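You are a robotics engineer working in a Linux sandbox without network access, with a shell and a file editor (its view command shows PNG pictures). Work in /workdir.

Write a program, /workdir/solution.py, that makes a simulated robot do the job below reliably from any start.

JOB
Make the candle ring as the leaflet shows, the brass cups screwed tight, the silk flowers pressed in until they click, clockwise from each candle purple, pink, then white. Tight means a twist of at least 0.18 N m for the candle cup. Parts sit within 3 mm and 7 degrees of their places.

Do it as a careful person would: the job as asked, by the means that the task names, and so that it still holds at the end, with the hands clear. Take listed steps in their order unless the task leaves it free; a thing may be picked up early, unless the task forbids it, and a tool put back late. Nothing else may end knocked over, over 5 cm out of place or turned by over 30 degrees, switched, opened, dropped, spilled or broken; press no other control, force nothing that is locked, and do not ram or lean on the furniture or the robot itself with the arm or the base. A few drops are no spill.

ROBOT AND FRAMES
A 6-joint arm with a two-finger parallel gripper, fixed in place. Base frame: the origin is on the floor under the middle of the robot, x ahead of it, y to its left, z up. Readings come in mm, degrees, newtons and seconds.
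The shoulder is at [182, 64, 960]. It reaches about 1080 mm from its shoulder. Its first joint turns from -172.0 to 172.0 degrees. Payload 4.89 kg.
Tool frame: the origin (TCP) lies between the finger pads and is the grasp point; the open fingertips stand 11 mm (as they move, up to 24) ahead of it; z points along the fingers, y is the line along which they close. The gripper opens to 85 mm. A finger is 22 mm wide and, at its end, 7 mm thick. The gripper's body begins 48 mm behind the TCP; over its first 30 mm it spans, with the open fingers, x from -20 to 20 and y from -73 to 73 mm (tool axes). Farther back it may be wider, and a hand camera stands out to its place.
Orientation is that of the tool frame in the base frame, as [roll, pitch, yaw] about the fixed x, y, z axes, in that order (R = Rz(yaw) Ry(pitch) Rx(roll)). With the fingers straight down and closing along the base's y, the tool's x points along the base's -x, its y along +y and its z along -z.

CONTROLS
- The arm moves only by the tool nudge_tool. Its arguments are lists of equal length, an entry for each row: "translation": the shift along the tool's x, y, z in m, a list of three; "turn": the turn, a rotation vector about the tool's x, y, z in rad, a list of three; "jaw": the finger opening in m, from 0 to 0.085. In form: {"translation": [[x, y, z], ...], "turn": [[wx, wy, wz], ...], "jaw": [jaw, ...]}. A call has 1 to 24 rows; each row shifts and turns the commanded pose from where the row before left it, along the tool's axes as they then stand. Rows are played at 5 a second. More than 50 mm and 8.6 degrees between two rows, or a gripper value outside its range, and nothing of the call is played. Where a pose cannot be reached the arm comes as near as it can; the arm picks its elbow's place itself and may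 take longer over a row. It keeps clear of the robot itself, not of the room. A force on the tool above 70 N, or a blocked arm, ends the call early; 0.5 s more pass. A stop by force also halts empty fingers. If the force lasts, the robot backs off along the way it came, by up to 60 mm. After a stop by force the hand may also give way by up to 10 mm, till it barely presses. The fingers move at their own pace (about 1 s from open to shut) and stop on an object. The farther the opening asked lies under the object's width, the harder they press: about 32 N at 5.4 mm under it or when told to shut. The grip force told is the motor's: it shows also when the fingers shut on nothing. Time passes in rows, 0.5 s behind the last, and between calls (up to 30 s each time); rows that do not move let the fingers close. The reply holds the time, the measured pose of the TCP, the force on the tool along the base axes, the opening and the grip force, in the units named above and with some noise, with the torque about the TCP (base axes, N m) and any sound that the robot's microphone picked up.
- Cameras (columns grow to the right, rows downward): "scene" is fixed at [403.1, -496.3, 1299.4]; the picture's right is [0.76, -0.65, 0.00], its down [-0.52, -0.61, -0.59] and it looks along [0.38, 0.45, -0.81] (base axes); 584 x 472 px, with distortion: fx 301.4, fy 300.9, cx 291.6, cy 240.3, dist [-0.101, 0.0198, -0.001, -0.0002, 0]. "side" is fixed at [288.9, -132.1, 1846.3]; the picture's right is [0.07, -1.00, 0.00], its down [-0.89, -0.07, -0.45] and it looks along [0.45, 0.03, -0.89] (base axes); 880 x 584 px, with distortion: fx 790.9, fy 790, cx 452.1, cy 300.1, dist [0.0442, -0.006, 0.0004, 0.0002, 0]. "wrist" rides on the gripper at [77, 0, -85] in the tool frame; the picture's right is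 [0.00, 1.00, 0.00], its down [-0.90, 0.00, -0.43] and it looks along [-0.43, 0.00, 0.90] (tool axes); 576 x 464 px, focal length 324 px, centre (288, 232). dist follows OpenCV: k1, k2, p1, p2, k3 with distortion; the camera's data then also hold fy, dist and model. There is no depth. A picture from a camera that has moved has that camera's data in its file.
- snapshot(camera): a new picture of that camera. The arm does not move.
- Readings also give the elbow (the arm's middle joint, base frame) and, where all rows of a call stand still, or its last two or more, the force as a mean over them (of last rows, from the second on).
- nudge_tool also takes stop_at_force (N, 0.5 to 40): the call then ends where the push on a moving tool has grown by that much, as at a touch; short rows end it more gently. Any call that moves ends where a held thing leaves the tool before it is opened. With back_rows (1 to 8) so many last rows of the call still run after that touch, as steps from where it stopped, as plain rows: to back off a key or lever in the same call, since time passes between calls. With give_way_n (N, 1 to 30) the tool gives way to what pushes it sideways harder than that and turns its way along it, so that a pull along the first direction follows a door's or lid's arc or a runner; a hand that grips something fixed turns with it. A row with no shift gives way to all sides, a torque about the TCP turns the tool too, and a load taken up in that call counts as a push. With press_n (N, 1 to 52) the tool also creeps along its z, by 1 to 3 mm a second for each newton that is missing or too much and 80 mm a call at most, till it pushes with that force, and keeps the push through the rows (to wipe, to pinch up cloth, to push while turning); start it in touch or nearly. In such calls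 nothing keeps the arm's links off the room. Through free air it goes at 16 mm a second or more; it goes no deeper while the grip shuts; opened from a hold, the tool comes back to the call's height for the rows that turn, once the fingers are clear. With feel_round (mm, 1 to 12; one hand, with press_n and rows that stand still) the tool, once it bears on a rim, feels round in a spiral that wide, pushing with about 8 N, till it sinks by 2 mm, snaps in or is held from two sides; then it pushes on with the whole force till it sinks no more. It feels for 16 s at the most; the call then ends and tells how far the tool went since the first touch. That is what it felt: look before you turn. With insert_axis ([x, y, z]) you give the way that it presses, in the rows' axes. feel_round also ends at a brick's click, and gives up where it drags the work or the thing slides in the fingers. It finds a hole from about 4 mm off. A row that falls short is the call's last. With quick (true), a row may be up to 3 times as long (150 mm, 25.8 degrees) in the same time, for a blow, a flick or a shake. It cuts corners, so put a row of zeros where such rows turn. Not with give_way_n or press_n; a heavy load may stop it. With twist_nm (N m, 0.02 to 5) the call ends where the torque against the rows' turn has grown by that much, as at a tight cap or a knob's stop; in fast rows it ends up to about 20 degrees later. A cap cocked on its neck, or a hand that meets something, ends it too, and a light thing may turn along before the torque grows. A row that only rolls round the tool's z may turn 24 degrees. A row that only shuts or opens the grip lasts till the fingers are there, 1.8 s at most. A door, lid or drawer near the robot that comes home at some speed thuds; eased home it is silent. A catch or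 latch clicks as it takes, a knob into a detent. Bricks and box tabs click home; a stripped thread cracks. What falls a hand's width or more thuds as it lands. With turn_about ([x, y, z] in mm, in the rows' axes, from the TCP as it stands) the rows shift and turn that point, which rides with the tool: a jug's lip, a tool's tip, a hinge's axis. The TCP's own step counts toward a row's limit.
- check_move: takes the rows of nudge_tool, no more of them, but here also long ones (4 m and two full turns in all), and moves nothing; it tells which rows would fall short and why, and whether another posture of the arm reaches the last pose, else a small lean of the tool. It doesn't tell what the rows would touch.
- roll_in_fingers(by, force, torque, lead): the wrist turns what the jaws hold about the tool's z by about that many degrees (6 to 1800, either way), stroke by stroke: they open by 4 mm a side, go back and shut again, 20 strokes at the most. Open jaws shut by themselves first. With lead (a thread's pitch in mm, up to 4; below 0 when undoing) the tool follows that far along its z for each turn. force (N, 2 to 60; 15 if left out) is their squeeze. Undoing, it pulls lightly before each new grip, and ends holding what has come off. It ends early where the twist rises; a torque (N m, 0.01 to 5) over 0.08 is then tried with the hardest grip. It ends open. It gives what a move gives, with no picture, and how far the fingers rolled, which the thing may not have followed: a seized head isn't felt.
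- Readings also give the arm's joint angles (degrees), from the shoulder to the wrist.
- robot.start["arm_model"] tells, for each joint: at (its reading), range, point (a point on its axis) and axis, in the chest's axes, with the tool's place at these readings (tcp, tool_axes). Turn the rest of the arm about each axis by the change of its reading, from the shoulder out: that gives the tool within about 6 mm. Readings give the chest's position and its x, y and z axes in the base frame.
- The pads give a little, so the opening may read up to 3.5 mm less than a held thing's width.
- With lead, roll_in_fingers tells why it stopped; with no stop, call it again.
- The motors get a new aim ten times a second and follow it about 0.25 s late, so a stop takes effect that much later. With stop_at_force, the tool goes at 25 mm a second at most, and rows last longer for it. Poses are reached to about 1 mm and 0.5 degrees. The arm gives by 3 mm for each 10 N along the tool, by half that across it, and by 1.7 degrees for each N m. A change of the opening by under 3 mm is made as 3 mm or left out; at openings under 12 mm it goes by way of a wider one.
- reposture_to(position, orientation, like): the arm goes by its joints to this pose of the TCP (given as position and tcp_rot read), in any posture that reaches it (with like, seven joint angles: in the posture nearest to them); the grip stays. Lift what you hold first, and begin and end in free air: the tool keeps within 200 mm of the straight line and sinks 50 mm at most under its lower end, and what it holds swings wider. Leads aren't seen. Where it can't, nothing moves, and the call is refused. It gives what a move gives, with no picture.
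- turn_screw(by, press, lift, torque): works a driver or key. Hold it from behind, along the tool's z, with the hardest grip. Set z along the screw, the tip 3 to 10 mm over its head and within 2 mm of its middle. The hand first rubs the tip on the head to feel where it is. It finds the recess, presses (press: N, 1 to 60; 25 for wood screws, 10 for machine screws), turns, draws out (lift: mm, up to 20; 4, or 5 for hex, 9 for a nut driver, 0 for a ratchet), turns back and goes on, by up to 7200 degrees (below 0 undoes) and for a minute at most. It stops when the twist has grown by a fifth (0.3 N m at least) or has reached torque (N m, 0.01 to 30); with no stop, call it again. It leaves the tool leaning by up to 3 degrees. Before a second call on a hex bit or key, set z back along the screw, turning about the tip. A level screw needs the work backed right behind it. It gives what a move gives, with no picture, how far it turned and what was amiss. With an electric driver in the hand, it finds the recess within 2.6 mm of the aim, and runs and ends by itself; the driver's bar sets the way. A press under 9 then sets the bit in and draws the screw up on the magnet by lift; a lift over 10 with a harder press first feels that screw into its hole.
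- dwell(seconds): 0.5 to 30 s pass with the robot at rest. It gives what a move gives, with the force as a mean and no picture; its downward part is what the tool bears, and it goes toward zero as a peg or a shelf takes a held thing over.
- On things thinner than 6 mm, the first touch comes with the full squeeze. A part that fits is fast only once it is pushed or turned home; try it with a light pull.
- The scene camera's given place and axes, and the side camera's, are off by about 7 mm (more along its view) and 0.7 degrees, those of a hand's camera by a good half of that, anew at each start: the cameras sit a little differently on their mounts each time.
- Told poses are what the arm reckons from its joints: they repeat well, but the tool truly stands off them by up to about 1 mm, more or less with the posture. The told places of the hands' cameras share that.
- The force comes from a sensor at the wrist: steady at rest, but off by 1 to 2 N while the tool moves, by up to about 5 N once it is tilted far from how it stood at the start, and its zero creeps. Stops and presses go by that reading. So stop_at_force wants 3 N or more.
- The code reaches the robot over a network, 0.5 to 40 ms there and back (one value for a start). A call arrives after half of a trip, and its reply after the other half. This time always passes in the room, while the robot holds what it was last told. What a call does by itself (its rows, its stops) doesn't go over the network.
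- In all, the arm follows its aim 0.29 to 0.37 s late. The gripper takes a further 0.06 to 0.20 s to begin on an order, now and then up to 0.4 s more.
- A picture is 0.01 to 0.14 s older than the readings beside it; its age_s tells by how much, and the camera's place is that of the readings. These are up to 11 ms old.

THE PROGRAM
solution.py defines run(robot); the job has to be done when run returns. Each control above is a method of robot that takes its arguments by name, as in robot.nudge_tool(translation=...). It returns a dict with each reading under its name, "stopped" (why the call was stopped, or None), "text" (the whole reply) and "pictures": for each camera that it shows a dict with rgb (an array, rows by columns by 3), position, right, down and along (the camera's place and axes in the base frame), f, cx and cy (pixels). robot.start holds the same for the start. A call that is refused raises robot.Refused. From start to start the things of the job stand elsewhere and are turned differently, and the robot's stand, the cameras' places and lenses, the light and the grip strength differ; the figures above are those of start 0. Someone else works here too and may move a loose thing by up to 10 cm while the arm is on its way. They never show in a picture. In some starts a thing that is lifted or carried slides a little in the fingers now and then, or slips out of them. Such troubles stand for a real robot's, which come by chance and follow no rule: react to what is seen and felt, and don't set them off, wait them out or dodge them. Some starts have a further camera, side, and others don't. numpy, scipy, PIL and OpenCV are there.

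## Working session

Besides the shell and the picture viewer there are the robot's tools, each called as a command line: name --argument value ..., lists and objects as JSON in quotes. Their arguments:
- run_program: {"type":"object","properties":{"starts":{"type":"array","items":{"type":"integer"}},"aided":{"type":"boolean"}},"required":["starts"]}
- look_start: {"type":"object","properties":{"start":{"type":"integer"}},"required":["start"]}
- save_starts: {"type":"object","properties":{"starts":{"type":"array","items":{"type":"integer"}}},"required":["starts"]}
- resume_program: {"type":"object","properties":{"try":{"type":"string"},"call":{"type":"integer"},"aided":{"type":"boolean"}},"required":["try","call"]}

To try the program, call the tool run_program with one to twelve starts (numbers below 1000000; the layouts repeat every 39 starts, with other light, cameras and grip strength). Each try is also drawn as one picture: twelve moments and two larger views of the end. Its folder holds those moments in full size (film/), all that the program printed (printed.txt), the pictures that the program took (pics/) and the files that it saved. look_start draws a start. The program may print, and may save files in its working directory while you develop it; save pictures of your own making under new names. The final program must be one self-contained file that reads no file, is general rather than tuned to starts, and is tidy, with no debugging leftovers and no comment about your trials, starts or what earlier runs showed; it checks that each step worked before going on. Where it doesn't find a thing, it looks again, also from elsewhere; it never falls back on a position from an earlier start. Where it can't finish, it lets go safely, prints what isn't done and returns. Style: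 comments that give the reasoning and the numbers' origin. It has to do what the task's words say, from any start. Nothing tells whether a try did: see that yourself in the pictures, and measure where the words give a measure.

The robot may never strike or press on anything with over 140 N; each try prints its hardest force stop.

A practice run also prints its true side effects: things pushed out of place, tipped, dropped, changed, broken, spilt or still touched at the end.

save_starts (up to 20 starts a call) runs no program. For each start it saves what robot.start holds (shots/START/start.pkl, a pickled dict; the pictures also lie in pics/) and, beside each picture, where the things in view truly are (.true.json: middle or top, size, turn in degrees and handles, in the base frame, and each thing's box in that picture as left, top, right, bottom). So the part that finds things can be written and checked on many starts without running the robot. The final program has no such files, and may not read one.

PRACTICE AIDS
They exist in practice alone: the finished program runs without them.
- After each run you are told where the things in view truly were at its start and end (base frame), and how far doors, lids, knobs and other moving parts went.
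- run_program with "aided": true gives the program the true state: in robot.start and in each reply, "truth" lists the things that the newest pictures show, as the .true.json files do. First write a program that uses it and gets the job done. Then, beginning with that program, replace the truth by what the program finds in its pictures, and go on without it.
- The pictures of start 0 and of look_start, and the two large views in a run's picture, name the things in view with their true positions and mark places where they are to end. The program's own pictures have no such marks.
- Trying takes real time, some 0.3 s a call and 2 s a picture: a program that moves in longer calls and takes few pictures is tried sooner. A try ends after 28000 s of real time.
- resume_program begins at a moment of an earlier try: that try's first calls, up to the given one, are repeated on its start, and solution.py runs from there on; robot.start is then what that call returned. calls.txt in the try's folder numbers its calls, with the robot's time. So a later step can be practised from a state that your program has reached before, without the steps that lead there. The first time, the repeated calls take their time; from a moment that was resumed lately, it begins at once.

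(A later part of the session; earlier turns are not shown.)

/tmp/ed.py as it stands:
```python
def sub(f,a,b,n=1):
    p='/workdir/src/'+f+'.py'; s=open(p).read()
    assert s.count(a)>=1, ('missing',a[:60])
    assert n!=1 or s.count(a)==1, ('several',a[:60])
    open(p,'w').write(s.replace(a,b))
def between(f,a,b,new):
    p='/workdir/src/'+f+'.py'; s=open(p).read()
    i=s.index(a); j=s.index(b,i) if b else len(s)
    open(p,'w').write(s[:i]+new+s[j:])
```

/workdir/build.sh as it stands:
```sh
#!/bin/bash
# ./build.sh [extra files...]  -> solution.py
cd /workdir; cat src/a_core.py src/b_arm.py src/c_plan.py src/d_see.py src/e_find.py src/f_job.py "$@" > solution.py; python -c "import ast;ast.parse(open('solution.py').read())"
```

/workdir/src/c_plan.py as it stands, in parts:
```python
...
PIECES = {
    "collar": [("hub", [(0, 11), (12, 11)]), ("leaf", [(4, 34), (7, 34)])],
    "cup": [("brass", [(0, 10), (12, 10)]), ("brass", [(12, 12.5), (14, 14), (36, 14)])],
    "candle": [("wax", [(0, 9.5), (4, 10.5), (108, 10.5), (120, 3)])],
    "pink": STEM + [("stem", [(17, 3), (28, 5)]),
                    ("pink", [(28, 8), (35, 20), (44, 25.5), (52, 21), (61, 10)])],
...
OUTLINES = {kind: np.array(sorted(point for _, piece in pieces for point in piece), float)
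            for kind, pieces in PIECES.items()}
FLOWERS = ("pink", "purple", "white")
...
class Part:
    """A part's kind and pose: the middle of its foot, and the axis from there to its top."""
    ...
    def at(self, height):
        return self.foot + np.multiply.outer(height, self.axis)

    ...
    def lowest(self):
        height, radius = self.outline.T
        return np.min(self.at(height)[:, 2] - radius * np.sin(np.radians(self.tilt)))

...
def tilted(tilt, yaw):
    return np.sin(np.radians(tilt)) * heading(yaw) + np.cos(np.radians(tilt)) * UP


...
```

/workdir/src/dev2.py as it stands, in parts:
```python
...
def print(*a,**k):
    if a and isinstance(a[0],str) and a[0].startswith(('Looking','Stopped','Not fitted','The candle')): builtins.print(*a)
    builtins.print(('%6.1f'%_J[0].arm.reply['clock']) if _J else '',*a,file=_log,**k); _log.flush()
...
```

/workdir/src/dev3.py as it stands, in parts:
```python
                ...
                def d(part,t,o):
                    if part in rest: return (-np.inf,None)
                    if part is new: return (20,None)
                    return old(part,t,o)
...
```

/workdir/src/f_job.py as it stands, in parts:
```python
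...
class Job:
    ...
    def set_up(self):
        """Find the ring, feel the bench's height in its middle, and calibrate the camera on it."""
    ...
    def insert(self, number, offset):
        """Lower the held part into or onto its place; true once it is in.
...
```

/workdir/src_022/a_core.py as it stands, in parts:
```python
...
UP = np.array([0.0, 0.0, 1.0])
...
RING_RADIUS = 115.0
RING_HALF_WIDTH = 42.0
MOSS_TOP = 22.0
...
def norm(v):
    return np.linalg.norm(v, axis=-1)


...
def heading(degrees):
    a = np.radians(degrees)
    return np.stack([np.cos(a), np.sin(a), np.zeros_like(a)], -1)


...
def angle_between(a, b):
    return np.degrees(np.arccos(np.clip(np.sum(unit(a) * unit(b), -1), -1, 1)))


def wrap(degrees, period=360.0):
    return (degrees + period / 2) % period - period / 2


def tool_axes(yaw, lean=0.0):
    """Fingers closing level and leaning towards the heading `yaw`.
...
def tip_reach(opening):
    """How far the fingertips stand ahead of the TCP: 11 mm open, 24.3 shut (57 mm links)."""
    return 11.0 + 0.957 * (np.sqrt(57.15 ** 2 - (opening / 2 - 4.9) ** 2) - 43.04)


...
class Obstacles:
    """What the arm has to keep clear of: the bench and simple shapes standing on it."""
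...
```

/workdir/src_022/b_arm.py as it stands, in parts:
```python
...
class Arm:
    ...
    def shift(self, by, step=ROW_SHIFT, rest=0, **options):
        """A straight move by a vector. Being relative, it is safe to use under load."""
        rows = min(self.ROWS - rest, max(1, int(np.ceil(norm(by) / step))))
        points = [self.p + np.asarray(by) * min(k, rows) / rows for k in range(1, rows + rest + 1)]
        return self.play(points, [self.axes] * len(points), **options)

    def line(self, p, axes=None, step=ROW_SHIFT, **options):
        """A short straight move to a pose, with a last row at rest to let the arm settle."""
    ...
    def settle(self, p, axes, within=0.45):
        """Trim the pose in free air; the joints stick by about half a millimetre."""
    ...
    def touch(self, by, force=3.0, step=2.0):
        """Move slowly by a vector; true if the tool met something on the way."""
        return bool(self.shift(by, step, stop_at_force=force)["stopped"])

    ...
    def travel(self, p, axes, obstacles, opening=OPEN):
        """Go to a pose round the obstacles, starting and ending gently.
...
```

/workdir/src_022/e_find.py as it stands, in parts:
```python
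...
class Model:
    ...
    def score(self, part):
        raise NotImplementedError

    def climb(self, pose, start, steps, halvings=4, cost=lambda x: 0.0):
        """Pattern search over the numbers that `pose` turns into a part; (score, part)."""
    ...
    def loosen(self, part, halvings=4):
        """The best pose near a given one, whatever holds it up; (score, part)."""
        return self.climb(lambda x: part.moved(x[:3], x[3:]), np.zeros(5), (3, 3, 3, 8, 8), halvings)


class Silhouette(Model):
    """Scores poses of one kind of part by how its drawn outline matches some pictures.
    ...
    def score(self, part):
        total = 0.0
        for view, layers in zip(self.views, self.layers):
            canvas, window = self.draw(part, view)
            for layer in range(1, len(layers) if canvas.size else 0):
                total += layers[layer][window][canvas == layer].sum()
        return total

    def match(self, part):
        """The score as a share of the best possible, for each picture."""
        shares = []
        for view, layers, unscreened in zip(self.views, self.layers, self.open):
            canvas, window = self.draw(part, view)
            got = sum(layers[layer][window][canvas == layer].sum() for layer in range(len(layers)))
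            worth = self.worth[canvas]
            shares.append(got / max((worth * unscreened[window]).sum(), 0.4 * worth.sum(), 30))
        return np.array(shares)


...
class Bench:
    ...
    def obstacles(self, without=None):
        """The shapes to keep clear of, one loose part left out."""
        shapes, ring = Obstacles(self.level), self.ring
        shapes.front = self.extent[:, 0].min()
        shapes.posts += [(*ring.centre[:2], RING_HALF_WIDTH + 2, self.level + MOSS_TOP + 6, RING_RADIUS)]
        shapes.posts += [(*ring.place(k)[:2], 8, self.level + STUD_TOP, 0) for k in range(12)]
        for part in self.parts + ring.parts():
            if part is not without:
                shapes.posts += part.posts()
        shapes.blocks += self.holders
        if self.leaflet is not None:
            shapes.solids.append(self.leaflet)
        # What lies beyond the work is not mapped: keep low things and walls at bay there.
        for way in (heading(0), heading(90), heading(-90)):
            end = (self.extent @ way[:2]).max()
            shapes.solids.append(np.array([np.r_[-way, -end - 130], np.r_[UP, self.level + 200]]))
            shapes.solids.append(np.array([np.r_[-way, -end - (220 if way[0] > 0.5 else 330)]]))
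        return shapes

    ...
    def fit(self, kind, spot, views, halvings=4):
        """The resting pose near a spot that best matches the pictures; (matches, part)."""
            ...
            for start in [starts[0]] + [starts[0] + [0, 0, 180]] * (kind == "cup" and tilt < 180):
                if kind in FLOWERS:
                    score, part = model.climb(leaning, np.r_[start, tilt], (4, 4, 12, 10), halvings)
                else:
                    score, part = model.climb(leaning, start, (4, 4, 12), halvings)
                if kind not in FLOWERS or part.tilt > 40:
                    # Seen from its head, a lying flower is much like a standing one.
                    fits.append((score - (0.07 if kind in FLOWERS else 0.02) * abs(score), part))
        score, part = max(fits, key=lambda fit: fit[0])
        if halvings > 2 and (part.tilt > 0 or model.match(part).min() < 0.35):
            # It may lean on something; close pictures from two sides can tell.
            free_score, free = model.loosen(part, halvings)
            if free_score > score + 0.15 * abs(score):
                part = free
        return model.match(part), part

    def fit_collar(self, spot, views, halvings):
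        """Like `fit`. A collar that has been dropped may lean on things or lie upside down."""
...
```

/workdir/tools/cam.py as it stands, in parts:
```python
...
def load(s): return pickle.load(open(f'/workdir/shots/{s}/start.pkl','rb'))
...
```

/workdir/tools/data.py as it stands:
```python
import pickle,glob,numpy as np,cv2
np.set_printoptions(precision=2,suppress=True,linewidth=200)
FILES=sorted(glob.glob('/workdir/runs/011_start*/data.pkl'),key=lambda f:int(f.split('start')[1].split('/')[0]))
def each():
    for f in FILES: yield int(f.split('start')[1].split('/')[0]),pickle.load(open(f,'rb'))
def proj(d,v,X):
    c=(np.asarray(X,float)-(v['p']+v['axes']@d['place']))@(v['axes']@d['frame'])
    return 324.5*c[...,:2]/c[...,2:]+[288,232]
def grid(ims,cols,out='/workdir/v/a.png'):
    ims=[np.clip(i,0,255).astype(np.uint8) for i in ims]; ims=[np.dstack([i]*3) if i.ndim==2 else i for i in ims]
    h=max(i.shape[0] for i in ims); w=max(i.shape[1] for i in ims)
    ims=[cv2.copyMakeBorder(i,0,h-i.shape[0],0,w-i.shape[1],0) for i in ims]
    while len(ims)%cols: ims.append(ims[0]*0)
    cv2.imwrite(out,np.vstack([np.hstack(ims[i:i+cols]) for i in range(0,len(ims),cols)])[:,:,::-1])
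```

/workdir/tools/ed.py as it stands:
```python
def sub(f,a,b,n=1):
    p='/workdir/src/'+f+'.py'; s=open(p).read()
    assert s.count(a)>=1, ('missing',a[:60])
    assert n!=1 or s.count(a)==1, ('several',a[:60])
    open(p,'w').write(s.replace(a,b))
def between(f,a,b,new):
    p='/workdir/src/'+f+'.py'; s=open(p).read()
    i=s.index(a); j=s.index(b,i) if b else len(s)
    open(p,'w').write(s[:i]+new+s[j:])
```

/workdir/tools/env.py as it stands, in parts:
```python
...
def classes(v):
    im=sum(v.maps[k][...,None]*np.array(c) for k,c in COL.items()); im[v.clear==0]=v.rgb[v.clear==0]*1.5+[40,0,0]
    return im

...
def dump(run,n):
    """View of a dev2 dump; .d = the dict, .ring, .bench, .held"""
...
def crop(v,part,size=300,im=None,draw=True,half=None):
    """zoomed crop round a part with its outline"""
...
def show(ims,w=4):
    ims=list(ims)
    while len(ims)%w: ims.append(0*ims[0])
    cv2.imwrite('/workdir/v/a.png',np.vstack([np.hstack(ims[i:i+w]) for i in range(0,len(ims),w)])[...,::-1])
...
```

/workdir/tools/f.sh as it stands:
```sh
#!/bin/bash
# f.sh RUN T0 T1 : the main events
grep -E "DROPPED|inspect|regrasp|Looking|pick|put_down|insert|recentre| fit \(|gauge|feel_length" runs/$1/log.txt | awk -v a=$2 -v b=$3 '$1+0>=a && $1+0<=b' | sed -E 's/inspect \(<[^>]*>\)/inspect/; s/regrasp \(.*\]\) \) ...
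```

```bash
cd /workdir && tools/f.sh 024_start1024 580 760 | head -12; cat > /tmp/a.py <<'E'
exec(open('/workdir/tools/env.py').read())
ims=[]
P=Part('pink',[846.2,-333.7,740.7],tilted(60,-98))
for n in (47,48,49):
    v=dump('024_start1015',n); ims.append(crop(v,P,300))
v=dump('024_start1015',47); ims.append(crop(v,P,300,im=classes(v)))
v=dump('024_start1015',49); ims.append(crop(v,P,300,im=classes(v)))
P=Part('purple',[601,-161.4,765.5],tilted(59,-129))
for n in (53,54): ims.append(crop(dump('024_start1019',n),P,300,half=130))
P=Part('purple',[691,-237,804.4],tilted(175,132))
ims.append(crop(dump('024_start1019',49),P,300,half=70))
import re
L=[l for l in open('/workdir/runs/024_start1024/log.txt') if ' fit (' in l][-1]; print(L)
n=int(re.search(r'V(\d+)',L).group(1)); m=re.search(r'<purple \[(.*)\] t([\d.]+) y(-?\d+)',L); P=Part('purple',[float(x) for x in m.group(1).split()],tilted(float(m.group(2)),float(m.group(3))))
for k in (n,n+1): ims.append(crop(dump('024_start1024',k),P,300,half=150))
show(ims,5)
E
python /tmp/a.py
```

```text
 592.1 insert (5 0) -> True 
 604.0 fit (V74 V75)) -> ([0.7 0.68] <purple [ 660.1 -122. 741.2] t56.5 y74>) 
 604.0 ! regrasp no room to take the purple
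 604.0 Looking again: no room to take the purple.
 653.9 fit (V83 V84)) -> ([0.67 0.7 ] <purple [ 660.6 -121.7 741.2] t56.5 y76>) 
 653.9 ! regrasp no room to take the purple
 653.9 Looking again: no room to take the purple.
 704.2 fit (V92 V93)) -> ([0.65 0.68] <purple [ 661.1 -122.5 741.2] t56.5 y77>) 
 704.2 ! regrasp no room to take the purple
 704.2 Looking again: no room to take the purple.
 756.1 fit (V101 V102)) -> ([0.69 0.71] <purple [ 660.3 -122.4 742.1] t57.7 y74>) 
 756.1 ! regrasp no room to take the purple
1061.0 fit (purple [665.27 -98.34 757.99] (V155 V156)) -> ([0.69 0.7 ] <purple [ 660.8 -121.9  741.2] t56.5 y77>)  
```

View /workdir/v/a.png

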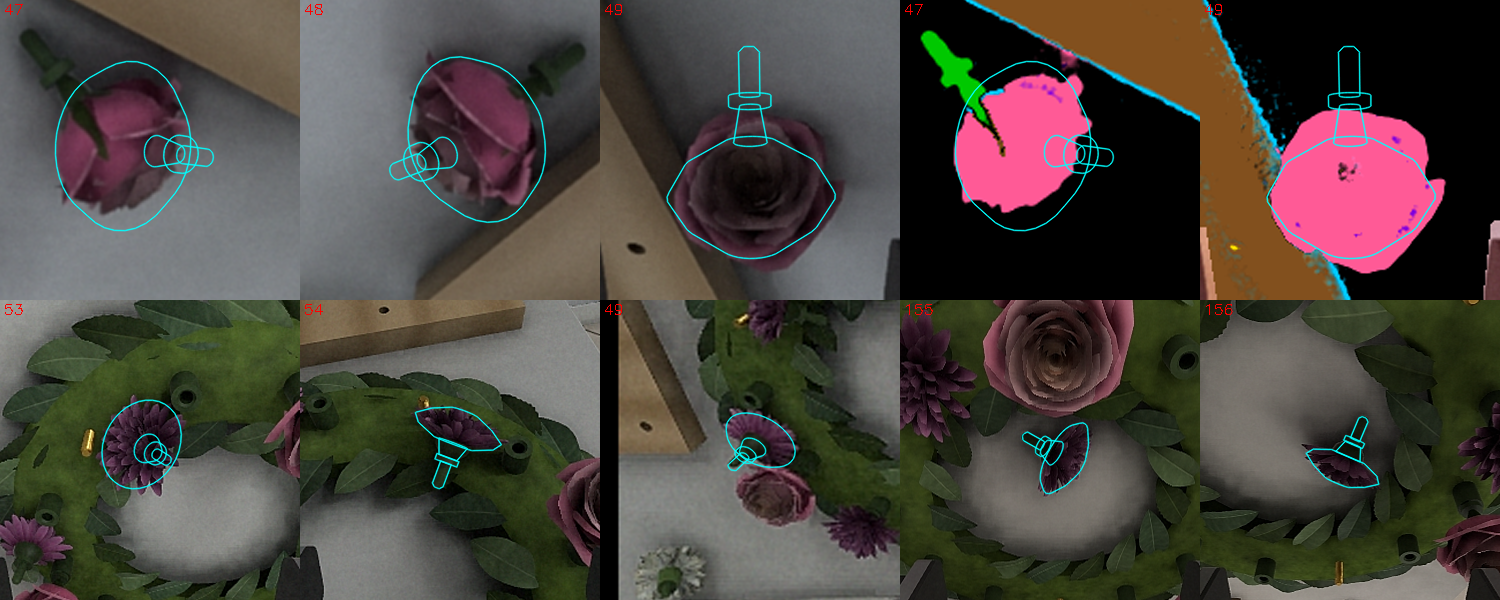

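```bash
cd /workdir && cat > /tmp/s.py <<'E'
import glob,re,os
for d in sorted(glob.glob('/workdir/runs/01[45]_*')+glob.glob('/workdir/runs/02[34]_*')):
    L=open(d+'/log.txt').read().split('\n'); out=[]; picks=0; last=None; ring=None
    for i,l in enumerate(L):
        m=re.search(r'set_up.*ring \[([^\]]*)\]',l)
        if m: ring=[float(x) for x in m.group(1).split()]
        if ' pick (' in l and '!' not in l: picks+=1; last=l
        if 'Looking again' in l and ('left the tool' in l or 'not in the fingers' in l) and last:
            kind=re.search(r'<(\w+)',last).group(1); t0=float(last.split()[0]); 
            where=[x for x in L[max(0,i-6):i] if ' ! ' in x][:1]
            nxt=[x for x in L[i:] if ' fit (%s'%kind in x][:1]
            pos=re.search(r'<%s \[([^\]]*)\] t([\d.]+)'%kind,nxt[0]) if nxt else None
            s='%s %s %s'%(kind,re.search(r'G (sl-?\d+ w\d+)',last).group(1),where[0].split()[2] if where else '')
            if pos: p=[float(x) for x in pos.group(1).split()]; s+=' next r%.0f z%.0f t%s'%(((p[0]-ring[0])**2+(p[1]-ring[1])**2)**.5,p[2]-ring[2],pos.group(2))
            out.append(s)
    if out: print(os.path.basename(d),picks,'picks:',' | '.join(out))
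E
python /tmp/s.py; cat shots/0/*wrist*.true.json shots/0/pics/*side*.true.json 2>/dev/null | head -c 1500
```

```text
014_start39 26 picks: collar sl0 w22 hover next r13 z0 t0.0 | white sl90 w12 hover next r329 z3 t61.8
014_start62 25 picks: white sl30 w52 gauge next r242 z52 t130.0
015_start49 3 picks: collar sl0 w22 hover next r500 z0 t0.0
015_start52 3 picks: collar sl0 w22 gauge next r330 z32 t0.0
023_start49 12 picks: cup sl-60 w28 pick next r248 z0 t0.0
023_start70 41 picks: pink sl30 w52 gauge next r506 z2 t62.5 | white sl90 w12 hover next r309 z31 t103.5 | white sl90 w12 hover next r274 z18 t81.8
023_start72 19 picks: cup sl0 w28 pick next r409 z14 t90.0
024_start1018 62 picks: purple sl132 w13 hover next r487 z40 t173.3 | purple sl-150 w13 put_down next r8 z40 t173.5
024_start1045 25 picks: white sl54 w52 gauge next r330 z58 t144.5
024_start1046 46 picks: purple sl150 w13 hover next r471 z42 t175.0
024_start1047 51 picks: purple sl150 w13 put_down next r6 z40 t171.2 | purple sl150 w13 put_down next r384 z39 t173.2
{"time_s": 0.0, "things": [{"name": "moss ring", "centre": [755.0, -55.0, 761.0], "size": [324.0, 323.0, 42.0], "yaw": 87.0, "tilt": 0, "foot_top_z": [740.0, 782.0], "box": [318, 249, 535, 447]}, {"name": "leaf collar", "centre": [616.0, 171.0, 746.0], "size": [76.0, 68.0, 12.0], "yaw": 169.0, "tilt": 0, "foot_top_z": [740.0, 752.0], "box": [234, 398, 287, 448]}, {"name": "dinner candle", "centre": [793.0, 340.0, 811.0], "size": [21.0, 21.0, 127.0], "yaw": -90.0, "tilt": 0, "foot_top_z": [748.0, 875.0], "box": [139, 264, 174, 303]}, {"name": "leaf collar", "centre": [884.0, 347.0, 746.0], "size": [76.0, 68.0, 12.0], "yaw": -77.0, "tilt": 0, "foot_top_z": [740.0, 752.0], "box": [157, 233, 205, 273]}, {"name": "dinner candle", "centre": [793.0, 260.0,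 811.0], "size": [21.0, 21.0, 127.0], "yaw": -90.0, "tilt": 0, "foot_top_z": [748.0, 875.0], "box": [196, 267, 227, 307]}, {"name": "leaf collar", "centre": [652.0, 323.0, 746.0], "size": [76.0, 68.0, 12.0], "yaw": 60.0, "tilt": 0, "foot_top_z": [740.0, 752.0], "box": [136, 368, 187, 417]}, {"name": "dinner candle", "centre": [793.0, 180.0, 811.0], "size": [21.0, 21.0, 127.0], "yaw": -90.0, "tilt": 0, "foot_top_z": [748.0, 875.0], "box": [253, 271, 279, 310]}, {"name": "candle cup", "centre": [990.0, 226.0, 754.0], "size": [28.0, 28.0, 36.0], "yaw": -76.0, "tilt": 90, "foot_top_z": [740.0, 768.0], "box": [254, 190, 279, 210]}, {"name": "candle cup", "centre": [963.0, 295.0, 754.0], "size": [28.0, 28.0, 36.0], "yaw": -157.0, "tilt":
```

```bash
cd /workdir; cat > src/x4.py <<'E'

def run(robot):
    job=Job(robot); job.set_up(); arm,ring=job.arm,job.ring; shut=tip_reach(0)
    for place in (0.5,1.5,6.25):
        yaw=ring.yaw-30*place; axes=tool_axes(wrap(yaw+90,180))   # thin side radial
        out=[]
        for r in (52,58,62,66,70,74,80,90,115,140,150,156,160,164,168,172,178):
            if place>2 and 95<r<135: continue
            p=ring.centre+r*heading(yaw)
            arm.travel(p+(shut+50)*UP,axes,Obstacles(ring.centre[2]),0.0) if not out else arm.line(p+(shut+32)*UP,axes)
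            arm.settle(p+(shut+30)*UP,axes)
            arm.touch(-34*UP,3,1.5); out.append((r,round(arm.p[2]-shut-ring.centre[2],1))); arm.line(np.r_[arm.p[:2],ring.centre[2]+shut+32])
        builtins.print(place,out); arm.shift(60*UP)
E
./build.sh src/dev2.py src/x4.py
```

```text
(no output)
```

run_program --starts '[1019]' --aided true

```text
start 1019: the program ran to its end; ended at 482 s after 344 calls; force stops 0; side effects: none; picture: runs/025_start1019/film.png
truly, at the start (base frame, mm): moss ring middle [657.0, -110.0, 761.0], turned -91.0 degrees; leaf collar middle [598.0, 117.0, 746.0], turned -84.0 degrees; dinner candle middle [684.0, 298.0, 811.0], turned -90.0 degrees; leaf collar middle [505.0, 286.0, 746.0], turned -23.0 degrees; dinner candle middle [684.0, 218.0, 811.0], turned -90.0 degrees; leaf collar middle [561.0, 420.0, 746.0], turned -50.0 degrees; dinner candle middle [684.0, 138.0, 811.0], turned -90.0 degrees; candle cup middle [881.0, 228.0, 754.0], turned 134.0 degrees; candle cup middle [597.0, 207.0, 754.0], turned -154.0 degrees; candle cup middle [685.0, 405.0, 754.0], turned 94.0 degrees; silk chrysanthemum middle [521.0, -323.0, 767.0], turned -90.0 degrees; silk chrysanthemum middle [530.0, -600.0, 761.0], turned 179.0 degrees; silk chrysanthemum middle [685.0, -487.0, 767.0], turned -90.0 degrees; silk rose middle [522.0, -406.0, 777.0], turned -90.0 degrees; silk rose middle [604.0, -488.0, 777.0], turned -90.0 degrees; silk rose middle [686.0, -324.0, 777.0], turned -90.0 degrees
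truly, at the end (base frame, mm): moss ring middle [655.0, -111.0, 761.0], turned -90.0 degrees; leaf collar middle [598.0, 117.0, 746.0], turned -84.0 degrees; dinner candle middle [684.0, 298.0, 811.0], turned -90.0 degrees; leaf collar middle [505.0, 286.0, 746.0], turned -23.0 degrees; dinner candle middle [684.0, 218.0, 811.0], turned -90.0 degrees; leaf collar middle [561.0, 420.0, 746.0], turned -50.0 degrees; dinner candle middle [684.0, 138.0, 811.0], turned -90.0 degrees; candle cup middle [881.0, 228.0, 754.0], turned 134.0 degrees; candle cup middle [597.0, 207.0, 754.0], turned -154.0 degrees; candle cup middle [685.0, 405.0, 754.0], turned 94.0 degrees; silk chrysanthemum middle [521.0, -323.0, 767.0], turned -90.0 degrees; silk chrysanthemum middle [530.0, -600.0, 761.0], turned 179.0 degrees; silk chrysanthemum middle [685.0, -487.0, 767.0], turned -90.0 degrees; silk rose middle [522.0, -406.0, 777.0], turned -90.0 degrees; silk rose middle [604.0, -488.0, 777.0], turned -90.0 degrees; silk rose middle [686.0, -324.0, 777.0], turned -90.0 degrees
0.5 [(52, np.float64(-0.3)), (58, np.float64(18.3)), (62, np.float64(20.5)), (66, np.float64(22.2)), (70, np.float64(23.3)), (74, np.float64(23.3)), (80, np.float64(23.3)), (90, np.float64(23.1)), (115, np.float64(21.9)), (140, np.float64(22.6)), (150, np.float64(23.5)), (156, np.float64(23.5)), (160, np.float64(23.7)), (164, np.float64(17.5)), (168, np.float64(13.5)), (172, np.float64(0.0)), (178, np.float64(-0.2))]
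1.5 [(52, np.float64(-0.1)), (58, np.float64(11.8)), (62, np.float64(18.9)), (66, np.float64(19.7)), (70, np.float64(20.6)), (74, np.float64(21.4)), (80, np.float64(21.5)), (90, np.float64(21.6)), (115, np.float64(21.8)), (140, np.float64(22.6)), (150, np.float64(22.1)), (156, np.float64(21.7)), (160, np.float64(19.2)), (164, np.float64(13.7)), (168, np.float64(-0.2)), (172, np.float64(-0.1)), (178, np.float64(-0.2))]
6.25 [(52, np.float64(8.0)), (58, np.float64(14.5)), (62, np.float64(19.9)), (66, np.float64(21.4)), (70, np.float64(21.9)), (74, np.float64(22.1)), (80, np.float64(22.1)), (90, np.float64(21.7)), (140, np.float64(22.6)), (150, np.float64(23.0)), (156, np.float64(23.0)), (160, np.float64(22.9)), (164, np.float64(20.1)), (168, np.float64(16.2)), (172, np.float64(-0.3)), (178, np.float64(-0.5))]
```

```bash
cd /workdir; cat > /tmp/e.py <<'E'
import sys; sys.path.insert(0,'/workdir/tools')
from ed import *
sub('e_find','''        shapes.posts += [(*ring.centre[:2], RING_HALF_WIDTH + 2, self.level + MOSS_TOP + 6, RING_RADIUS)]
''','''        # Felt with a fingertip: the moss, and the leaves that slope off it on both sides.
        shapes.posts += [(*ring.centre[:2], half, self.level + top, RING_RADIUS - 2)
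                         for half, top in ((45, MOSS_TOP + 2.5), (52, 15))]
''')
sub('e_find','''    def match(self, part):
        """The score as a share of the best possible, for each picture."""
''','''    def swivel(self, part):
        """The best pose of a flower with its head near this one's, wherever its stem points."""
        height = np.mean([h for h, _ in PIECES[self.kind][-1][1]])
        head = part.at(height)
        axes = [tilted(tilt, yaw) for tilt in range(10, 180, 20)
                for yaw in np.arange(0, 360, 20 / np.sin(np.radians(tilt)))]
        poses = sorted((Part(self.kind, head - height * axis, axis) for axis in axes), key=self.score)
        return max((self.loosen(pose, 3) for pose in [part] + poses[-3:]), key=lambda fit: fit[0])[1]

    def match(self, part):
        """The score as a share of the best possible, for each picture."""
''')
sub('e_find','''        score, part = max(fits, key=lambda fit: fit[0])
        if halvings > 2 and (part.tilt > 0 or model.match(part).min() < 0.35):
            # It may lean on something; close pictures from two sides can tell.
            free_score, free = model.loosen(part, halvings)
            if free_score > score + 0.15 * abs(score):
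                part = free
''','''        score, part = max(fits, key=lambda fit: fit[0])
        if halvings > 2 and (part.tilt > 0 or model.match(part).min() < 0.35):
            # It may lean on something; close pictures from two sides can tell.
            free_score, free = model.loosen(part, halvings)
            if kind in FLOWERS:
                free_score, free = Silhouette(kind, views).loosen(model.swivel(free), halvings)
            if free_score > score + 0.15 * abs(score):
                part = free
''')
E
python /tmp/e.py; cat > /tmp/t.py <<'E'
exec(open('/workdir/tools/env.py').read())
import glob,re,os,time
from multiprocessing import Pool
jobs=[]
for d in sorted(glob.glob('/workdir/runs/024_*')+glob.glob('/workdir/runs/023_*')):
    seen=[]
    for l in open(d+'/log.txt'):
        m=re.search(r' fit \((pink|purple|white) \[([^\]]*)\] \(V(\d+) V(\d+)\)\) -> \(\[([^\]]*)\] <\w+ \[([^\]]*)\] t([\d.]+) y(-?\d+)',l)
        if m and float(m.group(7))>0:
            foot=np.array(m.group(6).split(),float)
            if any(norm(foot-s)<15 for s in seen): continue
            seen.append(foot); jobs.append((os.path.basename(d),m.group(1),np.array(m.group(2).split(),float),int(m.group(3)),np.array(m.group(5).split(),float),foot,float(m.group(7)),float(m.group(8))))
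def f(j):
    run,kind,spot,n,m0,foot,t,y=j; vs=[dump(run,n),dump(run,n+1)]; t0=time.time()
    m,p=vs[0].bench.fit(kind,spot,vs); old=Part(kind,foot,tilted(t,y))
    S=Silhouette(kind,vs); fr=S.loosen(S.swivel(p))[1]
    return run,n,kind,m0,m,old,p,time.time()-t0,fr,S.match(fr),vs[0].bench.level
with Pool(os.cpu_count()) as P: R=P.map(f,jobs)
pickle.dump([(r[0],r[1],r[2],r[6].foot,r[6].axis,r[8].foot,r[8].axis,r[4],r[9]) for r in R],open('/tmp/fits.pkl','wb'))
print(len(R),'mean time',np.mean([r[7] for r in R]),os.cpu_count())
for run,n,kind,m0,m,old,p,t,fr,mf,lv in R:
    if angle_between(old.axis,p.axis)>10 or m.min()<0.5 or angle_between(fr.axis,p.axis)>10: print(run[9:],n,kind,m0,'t%.0f'%old.tilt,'->',m,'t%.0f d%.0f'%(p.tilt,angle_between(old.axis,p.axis)),'| free',mf,'t%.0f d%.0f low %.1f'%(fr.tilt,angle_between(fr.axis,p.axis),fr.lowest()-lv))
for k in FLOWERS:
    x=np.array([(r[8].tilt,r[8].lowest()-r[10],angle_between(r[8].axis,r[6].axis),norm(r[8].middle-r[6].middle),r[9].mean()-r[4].mean()) for r in R if r[2]==k]); print(k,np.sort(x[:,0]).round().astype(int)); print('  low/dang/dmid/gain pct',np.percentile(x[:,1:],[10,50,90],axis=0).T.round(2).tolist())
E
OMP_NUM_THREADS=1 python /tmp/t.py
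```

```text
104 mean time 0.6922590663799872 2
49 215 pink [0.33 0.22] t44 -> [0.6  0.67] t158 d118 | free [0.6  0.68] t158 d1 low -0.0
52 102 white [0.5  0.68] t144 -> [0.48 0.68] t144 d1 | free [0.53 0.71] t145 d1 low -2.2
70 123 white [0.76 0.66] t111 -> [0.77 0.75] t100 d13 | free [0.79 0.78] t100 d3 low -0.8
73 114 white [0.43 0.49] t145 -> [0.41 0.52] t143 d2 | free [0.44 0.55] t146 d3 low -2.0
73 127 white [0.41 0.6 ] t101 -> [0.4  0.61] t100 d2 | free [0.44 0.65] t105 d5 low -2.9
73 133 white [0.56 0.49] t145 -> [0.59 0.5 ] t143 d2 | free [0.63 0.53] t143 d0 low -2.2
1014 23 pink [0.55 0.49] t47 -> [0.59 0.66] t11 d40 | free [0.56 0.58] t168 d175 low -2.6
1015 47 pink [0.3  0.49] t60 -> [0.64 0.74] t60 d120 | free [0.64 0.74] t60 d0 low -1.0
1018 28 pink [ 0.84 -0.92] t50 -> [ 0.85 -1.  ] t15 d35 | free [ 0.84 -0.92] t43 d28 low -8.5
1045 56 white [0.6  0.57] t121 -> [0.62 0.64] t106 d16 | free [0.62 0.66] t106 d1 low 0.9
1045 112 white [0.5  0.69] t142 -> [0.5  0.69] t142 d0 | free [0.57 0.71] t146 d4 low -2.6
1045 123 white [0.41 0.69] t146 -> [0.4  0.68] t144 d2 | free [0.4  0.68] t144 d0 low -2.5
1045 139 white [0.42 0.62] t142 -> [0.42 0.61] t142 d0 | free [0.43 0.65] t142 d1 low -1.0
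pink [ 43  60  62  62  62  63  63  63  63  64  64  65  65  66  71 128 130 131 157 158 158 158 168 169 171]
  low/dang/dmid/gain pct [[-4.34, -1.79, -0.0], [0.0, 2.0, 7.14], [0.0, 1.89, 4.36], [-0.0, 0.02, 0.05]]
purple [ 53  54  56  56  60  61 150 155 158 158 172 172 173 173 173 173 173 173 174 175]
  low/dang/dmid/gain pct [[-3.01, -2.23, 4.1], [0.0, 1.17, 4.53], [0.0, 0.39, 2.23], [0.0, 0.0, 0.06]]
white [ 58  63  63  64  64  64  64  64  64  65  68  84  84  89  89  98 100 101 101 101 102 103 103 104 104 105 105 106 106 106 109 116 135 138 142 142 143 143 143 143 143 143 144 144 144 144 144 145 145
 145 145 145 146 146 146 146 146 147 148]
  low/dang/dmid/gain pct [[-2.95, -1.59, -0.49], [0.0, 1.52, 3.99], [0.0, 1.4, 2.69], [0.0, 0.02, 0.05]]
```

```bash
cd /workdir && cat > /tmp/a.py <<'E'
exec(open('/workdir/tools/env.py').read())
R=pickle.load(open('/tmp/fits.pkl','rb')); ims=[]
for run,n,kind,f1,a1,f2,a2,m,mf in R:
    if (run,n) in (('024_start1014',23),('024_start1018',28)):
        for k in (n,n+1):
            v=dump(run,k); ims+=[crop(v,Part(kind,f1,a1),300,half=90,im=v.rgb*1.3),crop(v,Part(kind,f2,a2),300,half=90,im=classes(v))]
show(ims,4)
E
python /tmp/a.py; tools/f.sh 024_start1014 60 260 | head -16; tools/f.sh 024_start1018 100 260 | head -12
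```

```text
 81.8 fit (V13 V14)) -> ([0.84 0.81] <pink [ 585.7 -400. 739.5] t0.0 y0>) 
 86.7 rec (V15)) -> ([0.81] <pink [ 585. -399.7 739.5] t0.0 y0>) 
 99.7 pick <G sl30 w52>) w52.4
 104.2 gauge () -> 0.80 V16
 128.9 insert (2 0) -> True 
 141.4 fit (V18 V19)) -> ([0.83 0.72] <pink [ 773.2 -540.5 739.5] t0.0 y0>) 
 149.7 rec (V20)) -> ([0.71] <pink [ 773.7 -540.5 739.5] t0.0 y0>) 
 163.1 pick <G sl30 w52>) w53.2
 166.6 gauge () -> 1.13 V21
 180.8 insert (6 0) -> True 
 195.1 fit (V23 V24)) -> ([0.55 0.49] <pink [ 995.1 -363.5 722.1] t47.0 y142>) 
 195.1 regrasp -> (<G sl-30 w52> <pink [755.4 -96. 741.3] t60.0 y90>) [4.4s]
 204.1 rec (V25)) -> ([0.5] <pink [ 995.6 -366.5 722.1] t47.0 y142>) 
 217.3 pick <G sl-30 w52>) w50.8
 229.6 put -> <pink [755.9 -96.4 732.3] t60.1 y90> 
 240.2 fit (V26 V27)) -> ([0.57 0.6 ] <pink [747.7 -60.1 801.3] t170.0 y-19>) 
 113.4 insert (2 0) -> True 
 124.0 fit (V18 V19)) -> ([0.79 0.84] <pink [ 714.4 -271.7 745.5] t0.0 y0>) 
 130.1 rec (V20)) -> ([0.7] <pink [ 713.4 -272.7 745.5] t0.0 y0>) 
 143.6 pick <G sl30 w52>) w49.5
 147.3 DROPPED pink at [ 699.8 -123.9 929.5]
 149.2 ! gauge () a move was cut short: forced drop
 149.2 Looking again: a move was cut short: forced drop.
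 189.3 fit (V28 V29)) -> ([ 0.84 -0.92] <pink [ 579.7 -588.3 740.8] t50.0 y136>) 
 189.3 Looking again: the pink is not where it was.
 227.0 fit (V37 V38)) -> ([0.62 0.6 ] <pink [ 575. -580.9 741.8] t62.5 y-76>) 
 237.2 rec (V39)) -> ([0.69] <pink [ 575.3 -580.9 741.8] t62.5 y-76>) 
 247.6 pick <G sl48 w52>) w50.0
```

View /workdir/v/a.png

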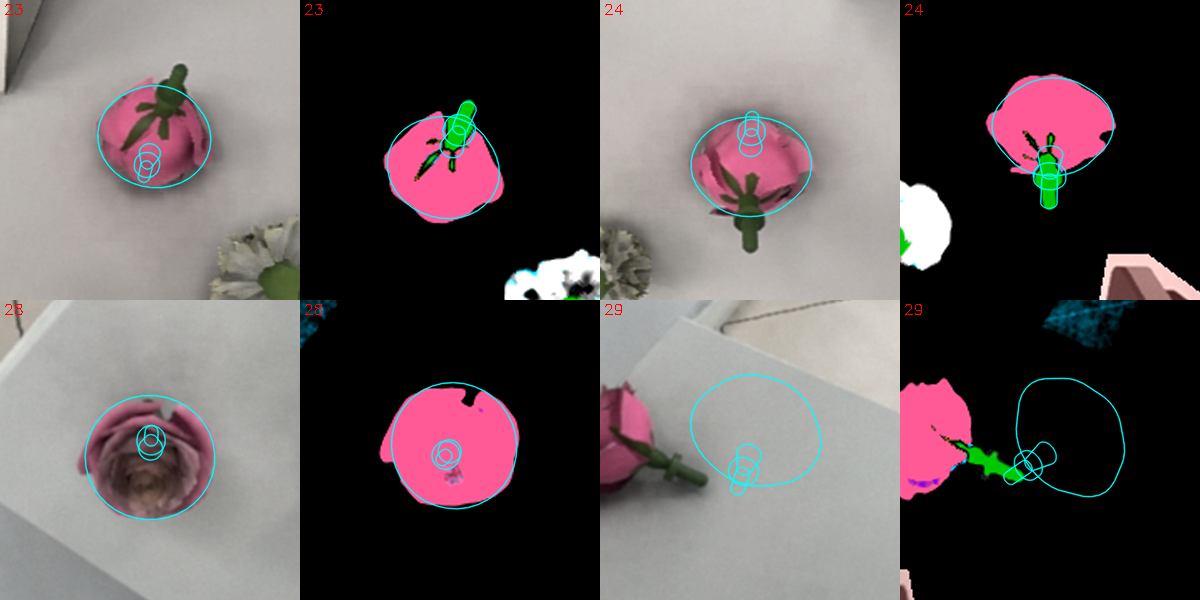

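```bash
cd /workdir && cat > /tmp/tune2.py <<'E'
exec(open('/workdir/tools/env.py').read())
import glob,re,os,sys
kind=sys.argv[1]
S=[]
for run,n,k,f1,a1,f2,a2,m,mf in pickle.load(open('/tmp/fits.pkl','rb')):
    if k==kind and mf.min()>0.4: S.append([[dump(run,n),dump(run,n+1)],Part(k,f2,a2),False])
S=S[:28]; up=0
for d in sorted(glob.glob('/workdir/runs/024_*')):
    for l in open(d+'/log.txt'):
        m=re.search(r' fit \((%s) \[([^\]]*)\] \(V(\d+) V(\d+)\)\) -> \(\[([^\]]*)\] <\w+ \[([^\]]*)\] t(0.0) y'%kind,l)
        if m and up<12: r=os.path.basename(d); n=int(m.group(3)); S.append([[dump(r,n),dump(r,n+1)],Part(kind,np.array(m.group(6).split(),float)),True]); up+=1; break
for s in S:
    for v in s[0]: v.maps
    s.append(Silhouette(kind,s[0]))
def reshape(head,calyx):
    PIECES[kind][-1]=(kind,[tuple(x) for x in head]); PIECES[kind][-2]=('stem',[tuple(x) for x in calyx])
    OUTLINES[kind]=np.array(sorted(p for _,piece in PIECES[kind] for p in piece),float)
    t=Silhouette(kind,[])
    for s in S: s[3].shapes,s[3].points,s[3].cuts=t.shapes,t.points,t.cuts; s[1]=Part(kind,s[1].foot,s[1].axis)
def total(): return np.mean([s[3].score(s[1])/s[4] for s in S])
for s in S: s.append(abs(s[3].score(s[1])))
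head=np.array(PIECES[kind][-1][1],float); calyx=np.array(PIECES[kind][-2][1],float)
def rep(): 
    low=[s[1].lowest()-s[0][0].bench.level for s in S if not s[2]]
    print(kind,'%.3f'%total(),head.tolist(),calyx.tolist(),'match lying %.2f up %.2f'%tuple(np.mean([s[3].match(s[1]).mean() for s in S if s[2]==u]) for u in (False,True)),'low',np.percentile(low,[15,50,85]),flush=True)
rep()
for it in range(4):
    best=total()
    for step in (2,1):
        for arr in (head,calyx):
            for i in range(len(arr)):
                for j in (0,1):
                    if arr is calyx and (i,j)==(0,0): continue
                    for sg in (1,-1):
                        moved=False
                        while True:
                            arr[i,j]+=sg*step*(0.5 if arr is calyx and j else 1); reshape(head,calyx); t=total()
                            if t>best+1e-4 and arr[i,1]>=2 and np.all(np.diff(arr[:,0])>0): best=t; moved=True
                            else: arr[i,j]-=sg*step*(0.5 if arr is calyx and j else 1); break
                        if moved: break
    reshape(head,calyx)
    for s in S:
        p=s[1]; s[1]=s[3].climb(lambda x:p.moved([*x,0]),(0,0),(1,1),3)[1] if s[2] else s[3].loosen(p)[1]
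    rep()
E
(OMP_NUM_THREADS=1 python /tmp/tune2.py pink > /tmp/p1.txt &  OMP_NUM_THREADS=1 python /tmp/tune2.py purple > /tmp/p2.txt; wait); OMP_NUM_THREADS=1 python /tmp/tune2.py white > /tmp/p3.txt; cat /tmp/p[123].txt
```

```text
pink 1.000 [[28.0, 8.0], [35.0, 20.0], [44.0, 25.5], [52.0, 21.0], [61.0, 10.0]] [[17.0, 3.0], [28.0, 5.0]] match lying 0.64 up 0.80 low [-2.89 -1.69 -0.39]
pink 1.045 [[28.0, 10.0], [36.0, 20.0], [44.0, 26.5], [52.0, 21.0], [61.0, 10.0]] [[17.0, 2.0], [25.0, 3.5]] match lying 0.70 up 0.78 low [-4.56 -2.28 -0.36]
pink 1.048 [[28.0, 11.0], [36.0, 20.0], [44.0, 26.5], [52.0, 21.0], [61.0, 10.0]] [[17.0, 2.0], [25.0, 3.5]] match lying 0.70 up 0.78 low [-5.31 -2.74 -0.45]
pink 1.048 [[28.0, 11.0], [36.0, 20.0], [44.0, 26.5], [52.0, 21.0], [61.0, 10.0]] [[17.0, 2.0], [25.0, 3.5]] match lying 0.70 up 0.78 low [-5.31 -2.74 -0.45]
pink 1.048 [[28.0, 11.0], [36.0, 20.0], [44.0, 26.5], [52.0, 21.0], [61.0, 10.0]] [[17.0, 2.0], [25.0, 3.5]] match lying 0.70 up 0.78 low [-5.31 -2.74 -0.45]
purple 1.000 [[25.0, 11.0], [29.0, 21.0], [33.0, 24.0], [38.0, 17.0], [42.0, 8.0]] [[17.0, 5.0], [25.0, 8.0]] match lying 0.71 up 0.62 low [-2.9  -2.23  1.32]
purple 1.009 [[25.0, 7.0], [29.0, 21.0], [33.0, 24.0], [38.0, 18.0], [40.0, 10.0]] [[17.0, 6.5], [25.0, 8.5]] match lying 0.72 up 0.62 low [-0.89 -0.49  1.25]
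purple 1.009 [[25.0, 7.0], [29.0, 21.0], [33.0, 24.0], [38.0, 18.0], [40.0, 10.0]] [[17.0, 6.0], [25.0, 8.5]] match lying 0.72 up 0.62 low [-0.83 -0.41  1.25]
purple 1.009 [[25.0, 7.0], [29.0, 21.0], [33.0, 24.0], [38.0, 18.0], [40.0, 10.0]] [[17.0, 6.0], [25.0, 8.5]] match lying 0.72 up 0.62 low [-0.78 -0.39  1.25]
purple 1.009 [[25.0, 7.0], [29.0, 21.0], [33.0, 24.0], [38.0, 18.0], [40.0, 10.0]] [[17.0, 6.0], [25.0, 8.5]] match lying 0.72 up 0.62 low [-0.78 -0.39  1.25]
white 1.000 [[35.0, 8.0], [37.0, 23.0], [47.0, 24.0], [59.0, 18.0], [69.0, 4.0]] [[17.0, 6.0], [27.0, 6.8], [37.0, 6.8]] match lying 0.72 up 0.72 low [-2.61 -1.56 -0.75]
white 1.037 [[36.0, 2.0], [37.0, 23.0], [47.0, 24.0], [59.0, 18.0], [69.0, 3.0]] [[17.0, 6.0], [24.0, 6.8], [41.0, 7.3]] match lying 0.73 up 0.72 low [-2.77 -1.59 -0.76]
white 1.038 [[36.0, 2.0], [37.0, 23.0], [47.0, 24.0], [59.0, 18.0], [69.0, 4.0]] [[17.0, 6.0], [24.0, 6.8], [41.0, 7.300000000000001]] match lying 0.72 up 0.72 low [-2.79 -1.57 -0.76]
white 1.038 [[36.0, 2.0], [37.0, 23.0], [47.0, 24.0], [59.0, 18.0], [69.0, 4.0]] [[17.0, 6.0], [24.0, 6.8], [41.0, 7.300000000000001]] match lying 0.72 up 0.72 low [-2.79 -1.57 -0.76]
white 1.038 [[36.0, 2.0], [37.0, 23.0], [47.0, 24.0], [59.0, 18.0], [69.0, 4.0]] [[17.0, 6.0], [24.0, 6.8], [41.0, 7.300000000000001]] match lying 0.72 up 0.72 low [-2.79 -1.57 -0.76]
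```

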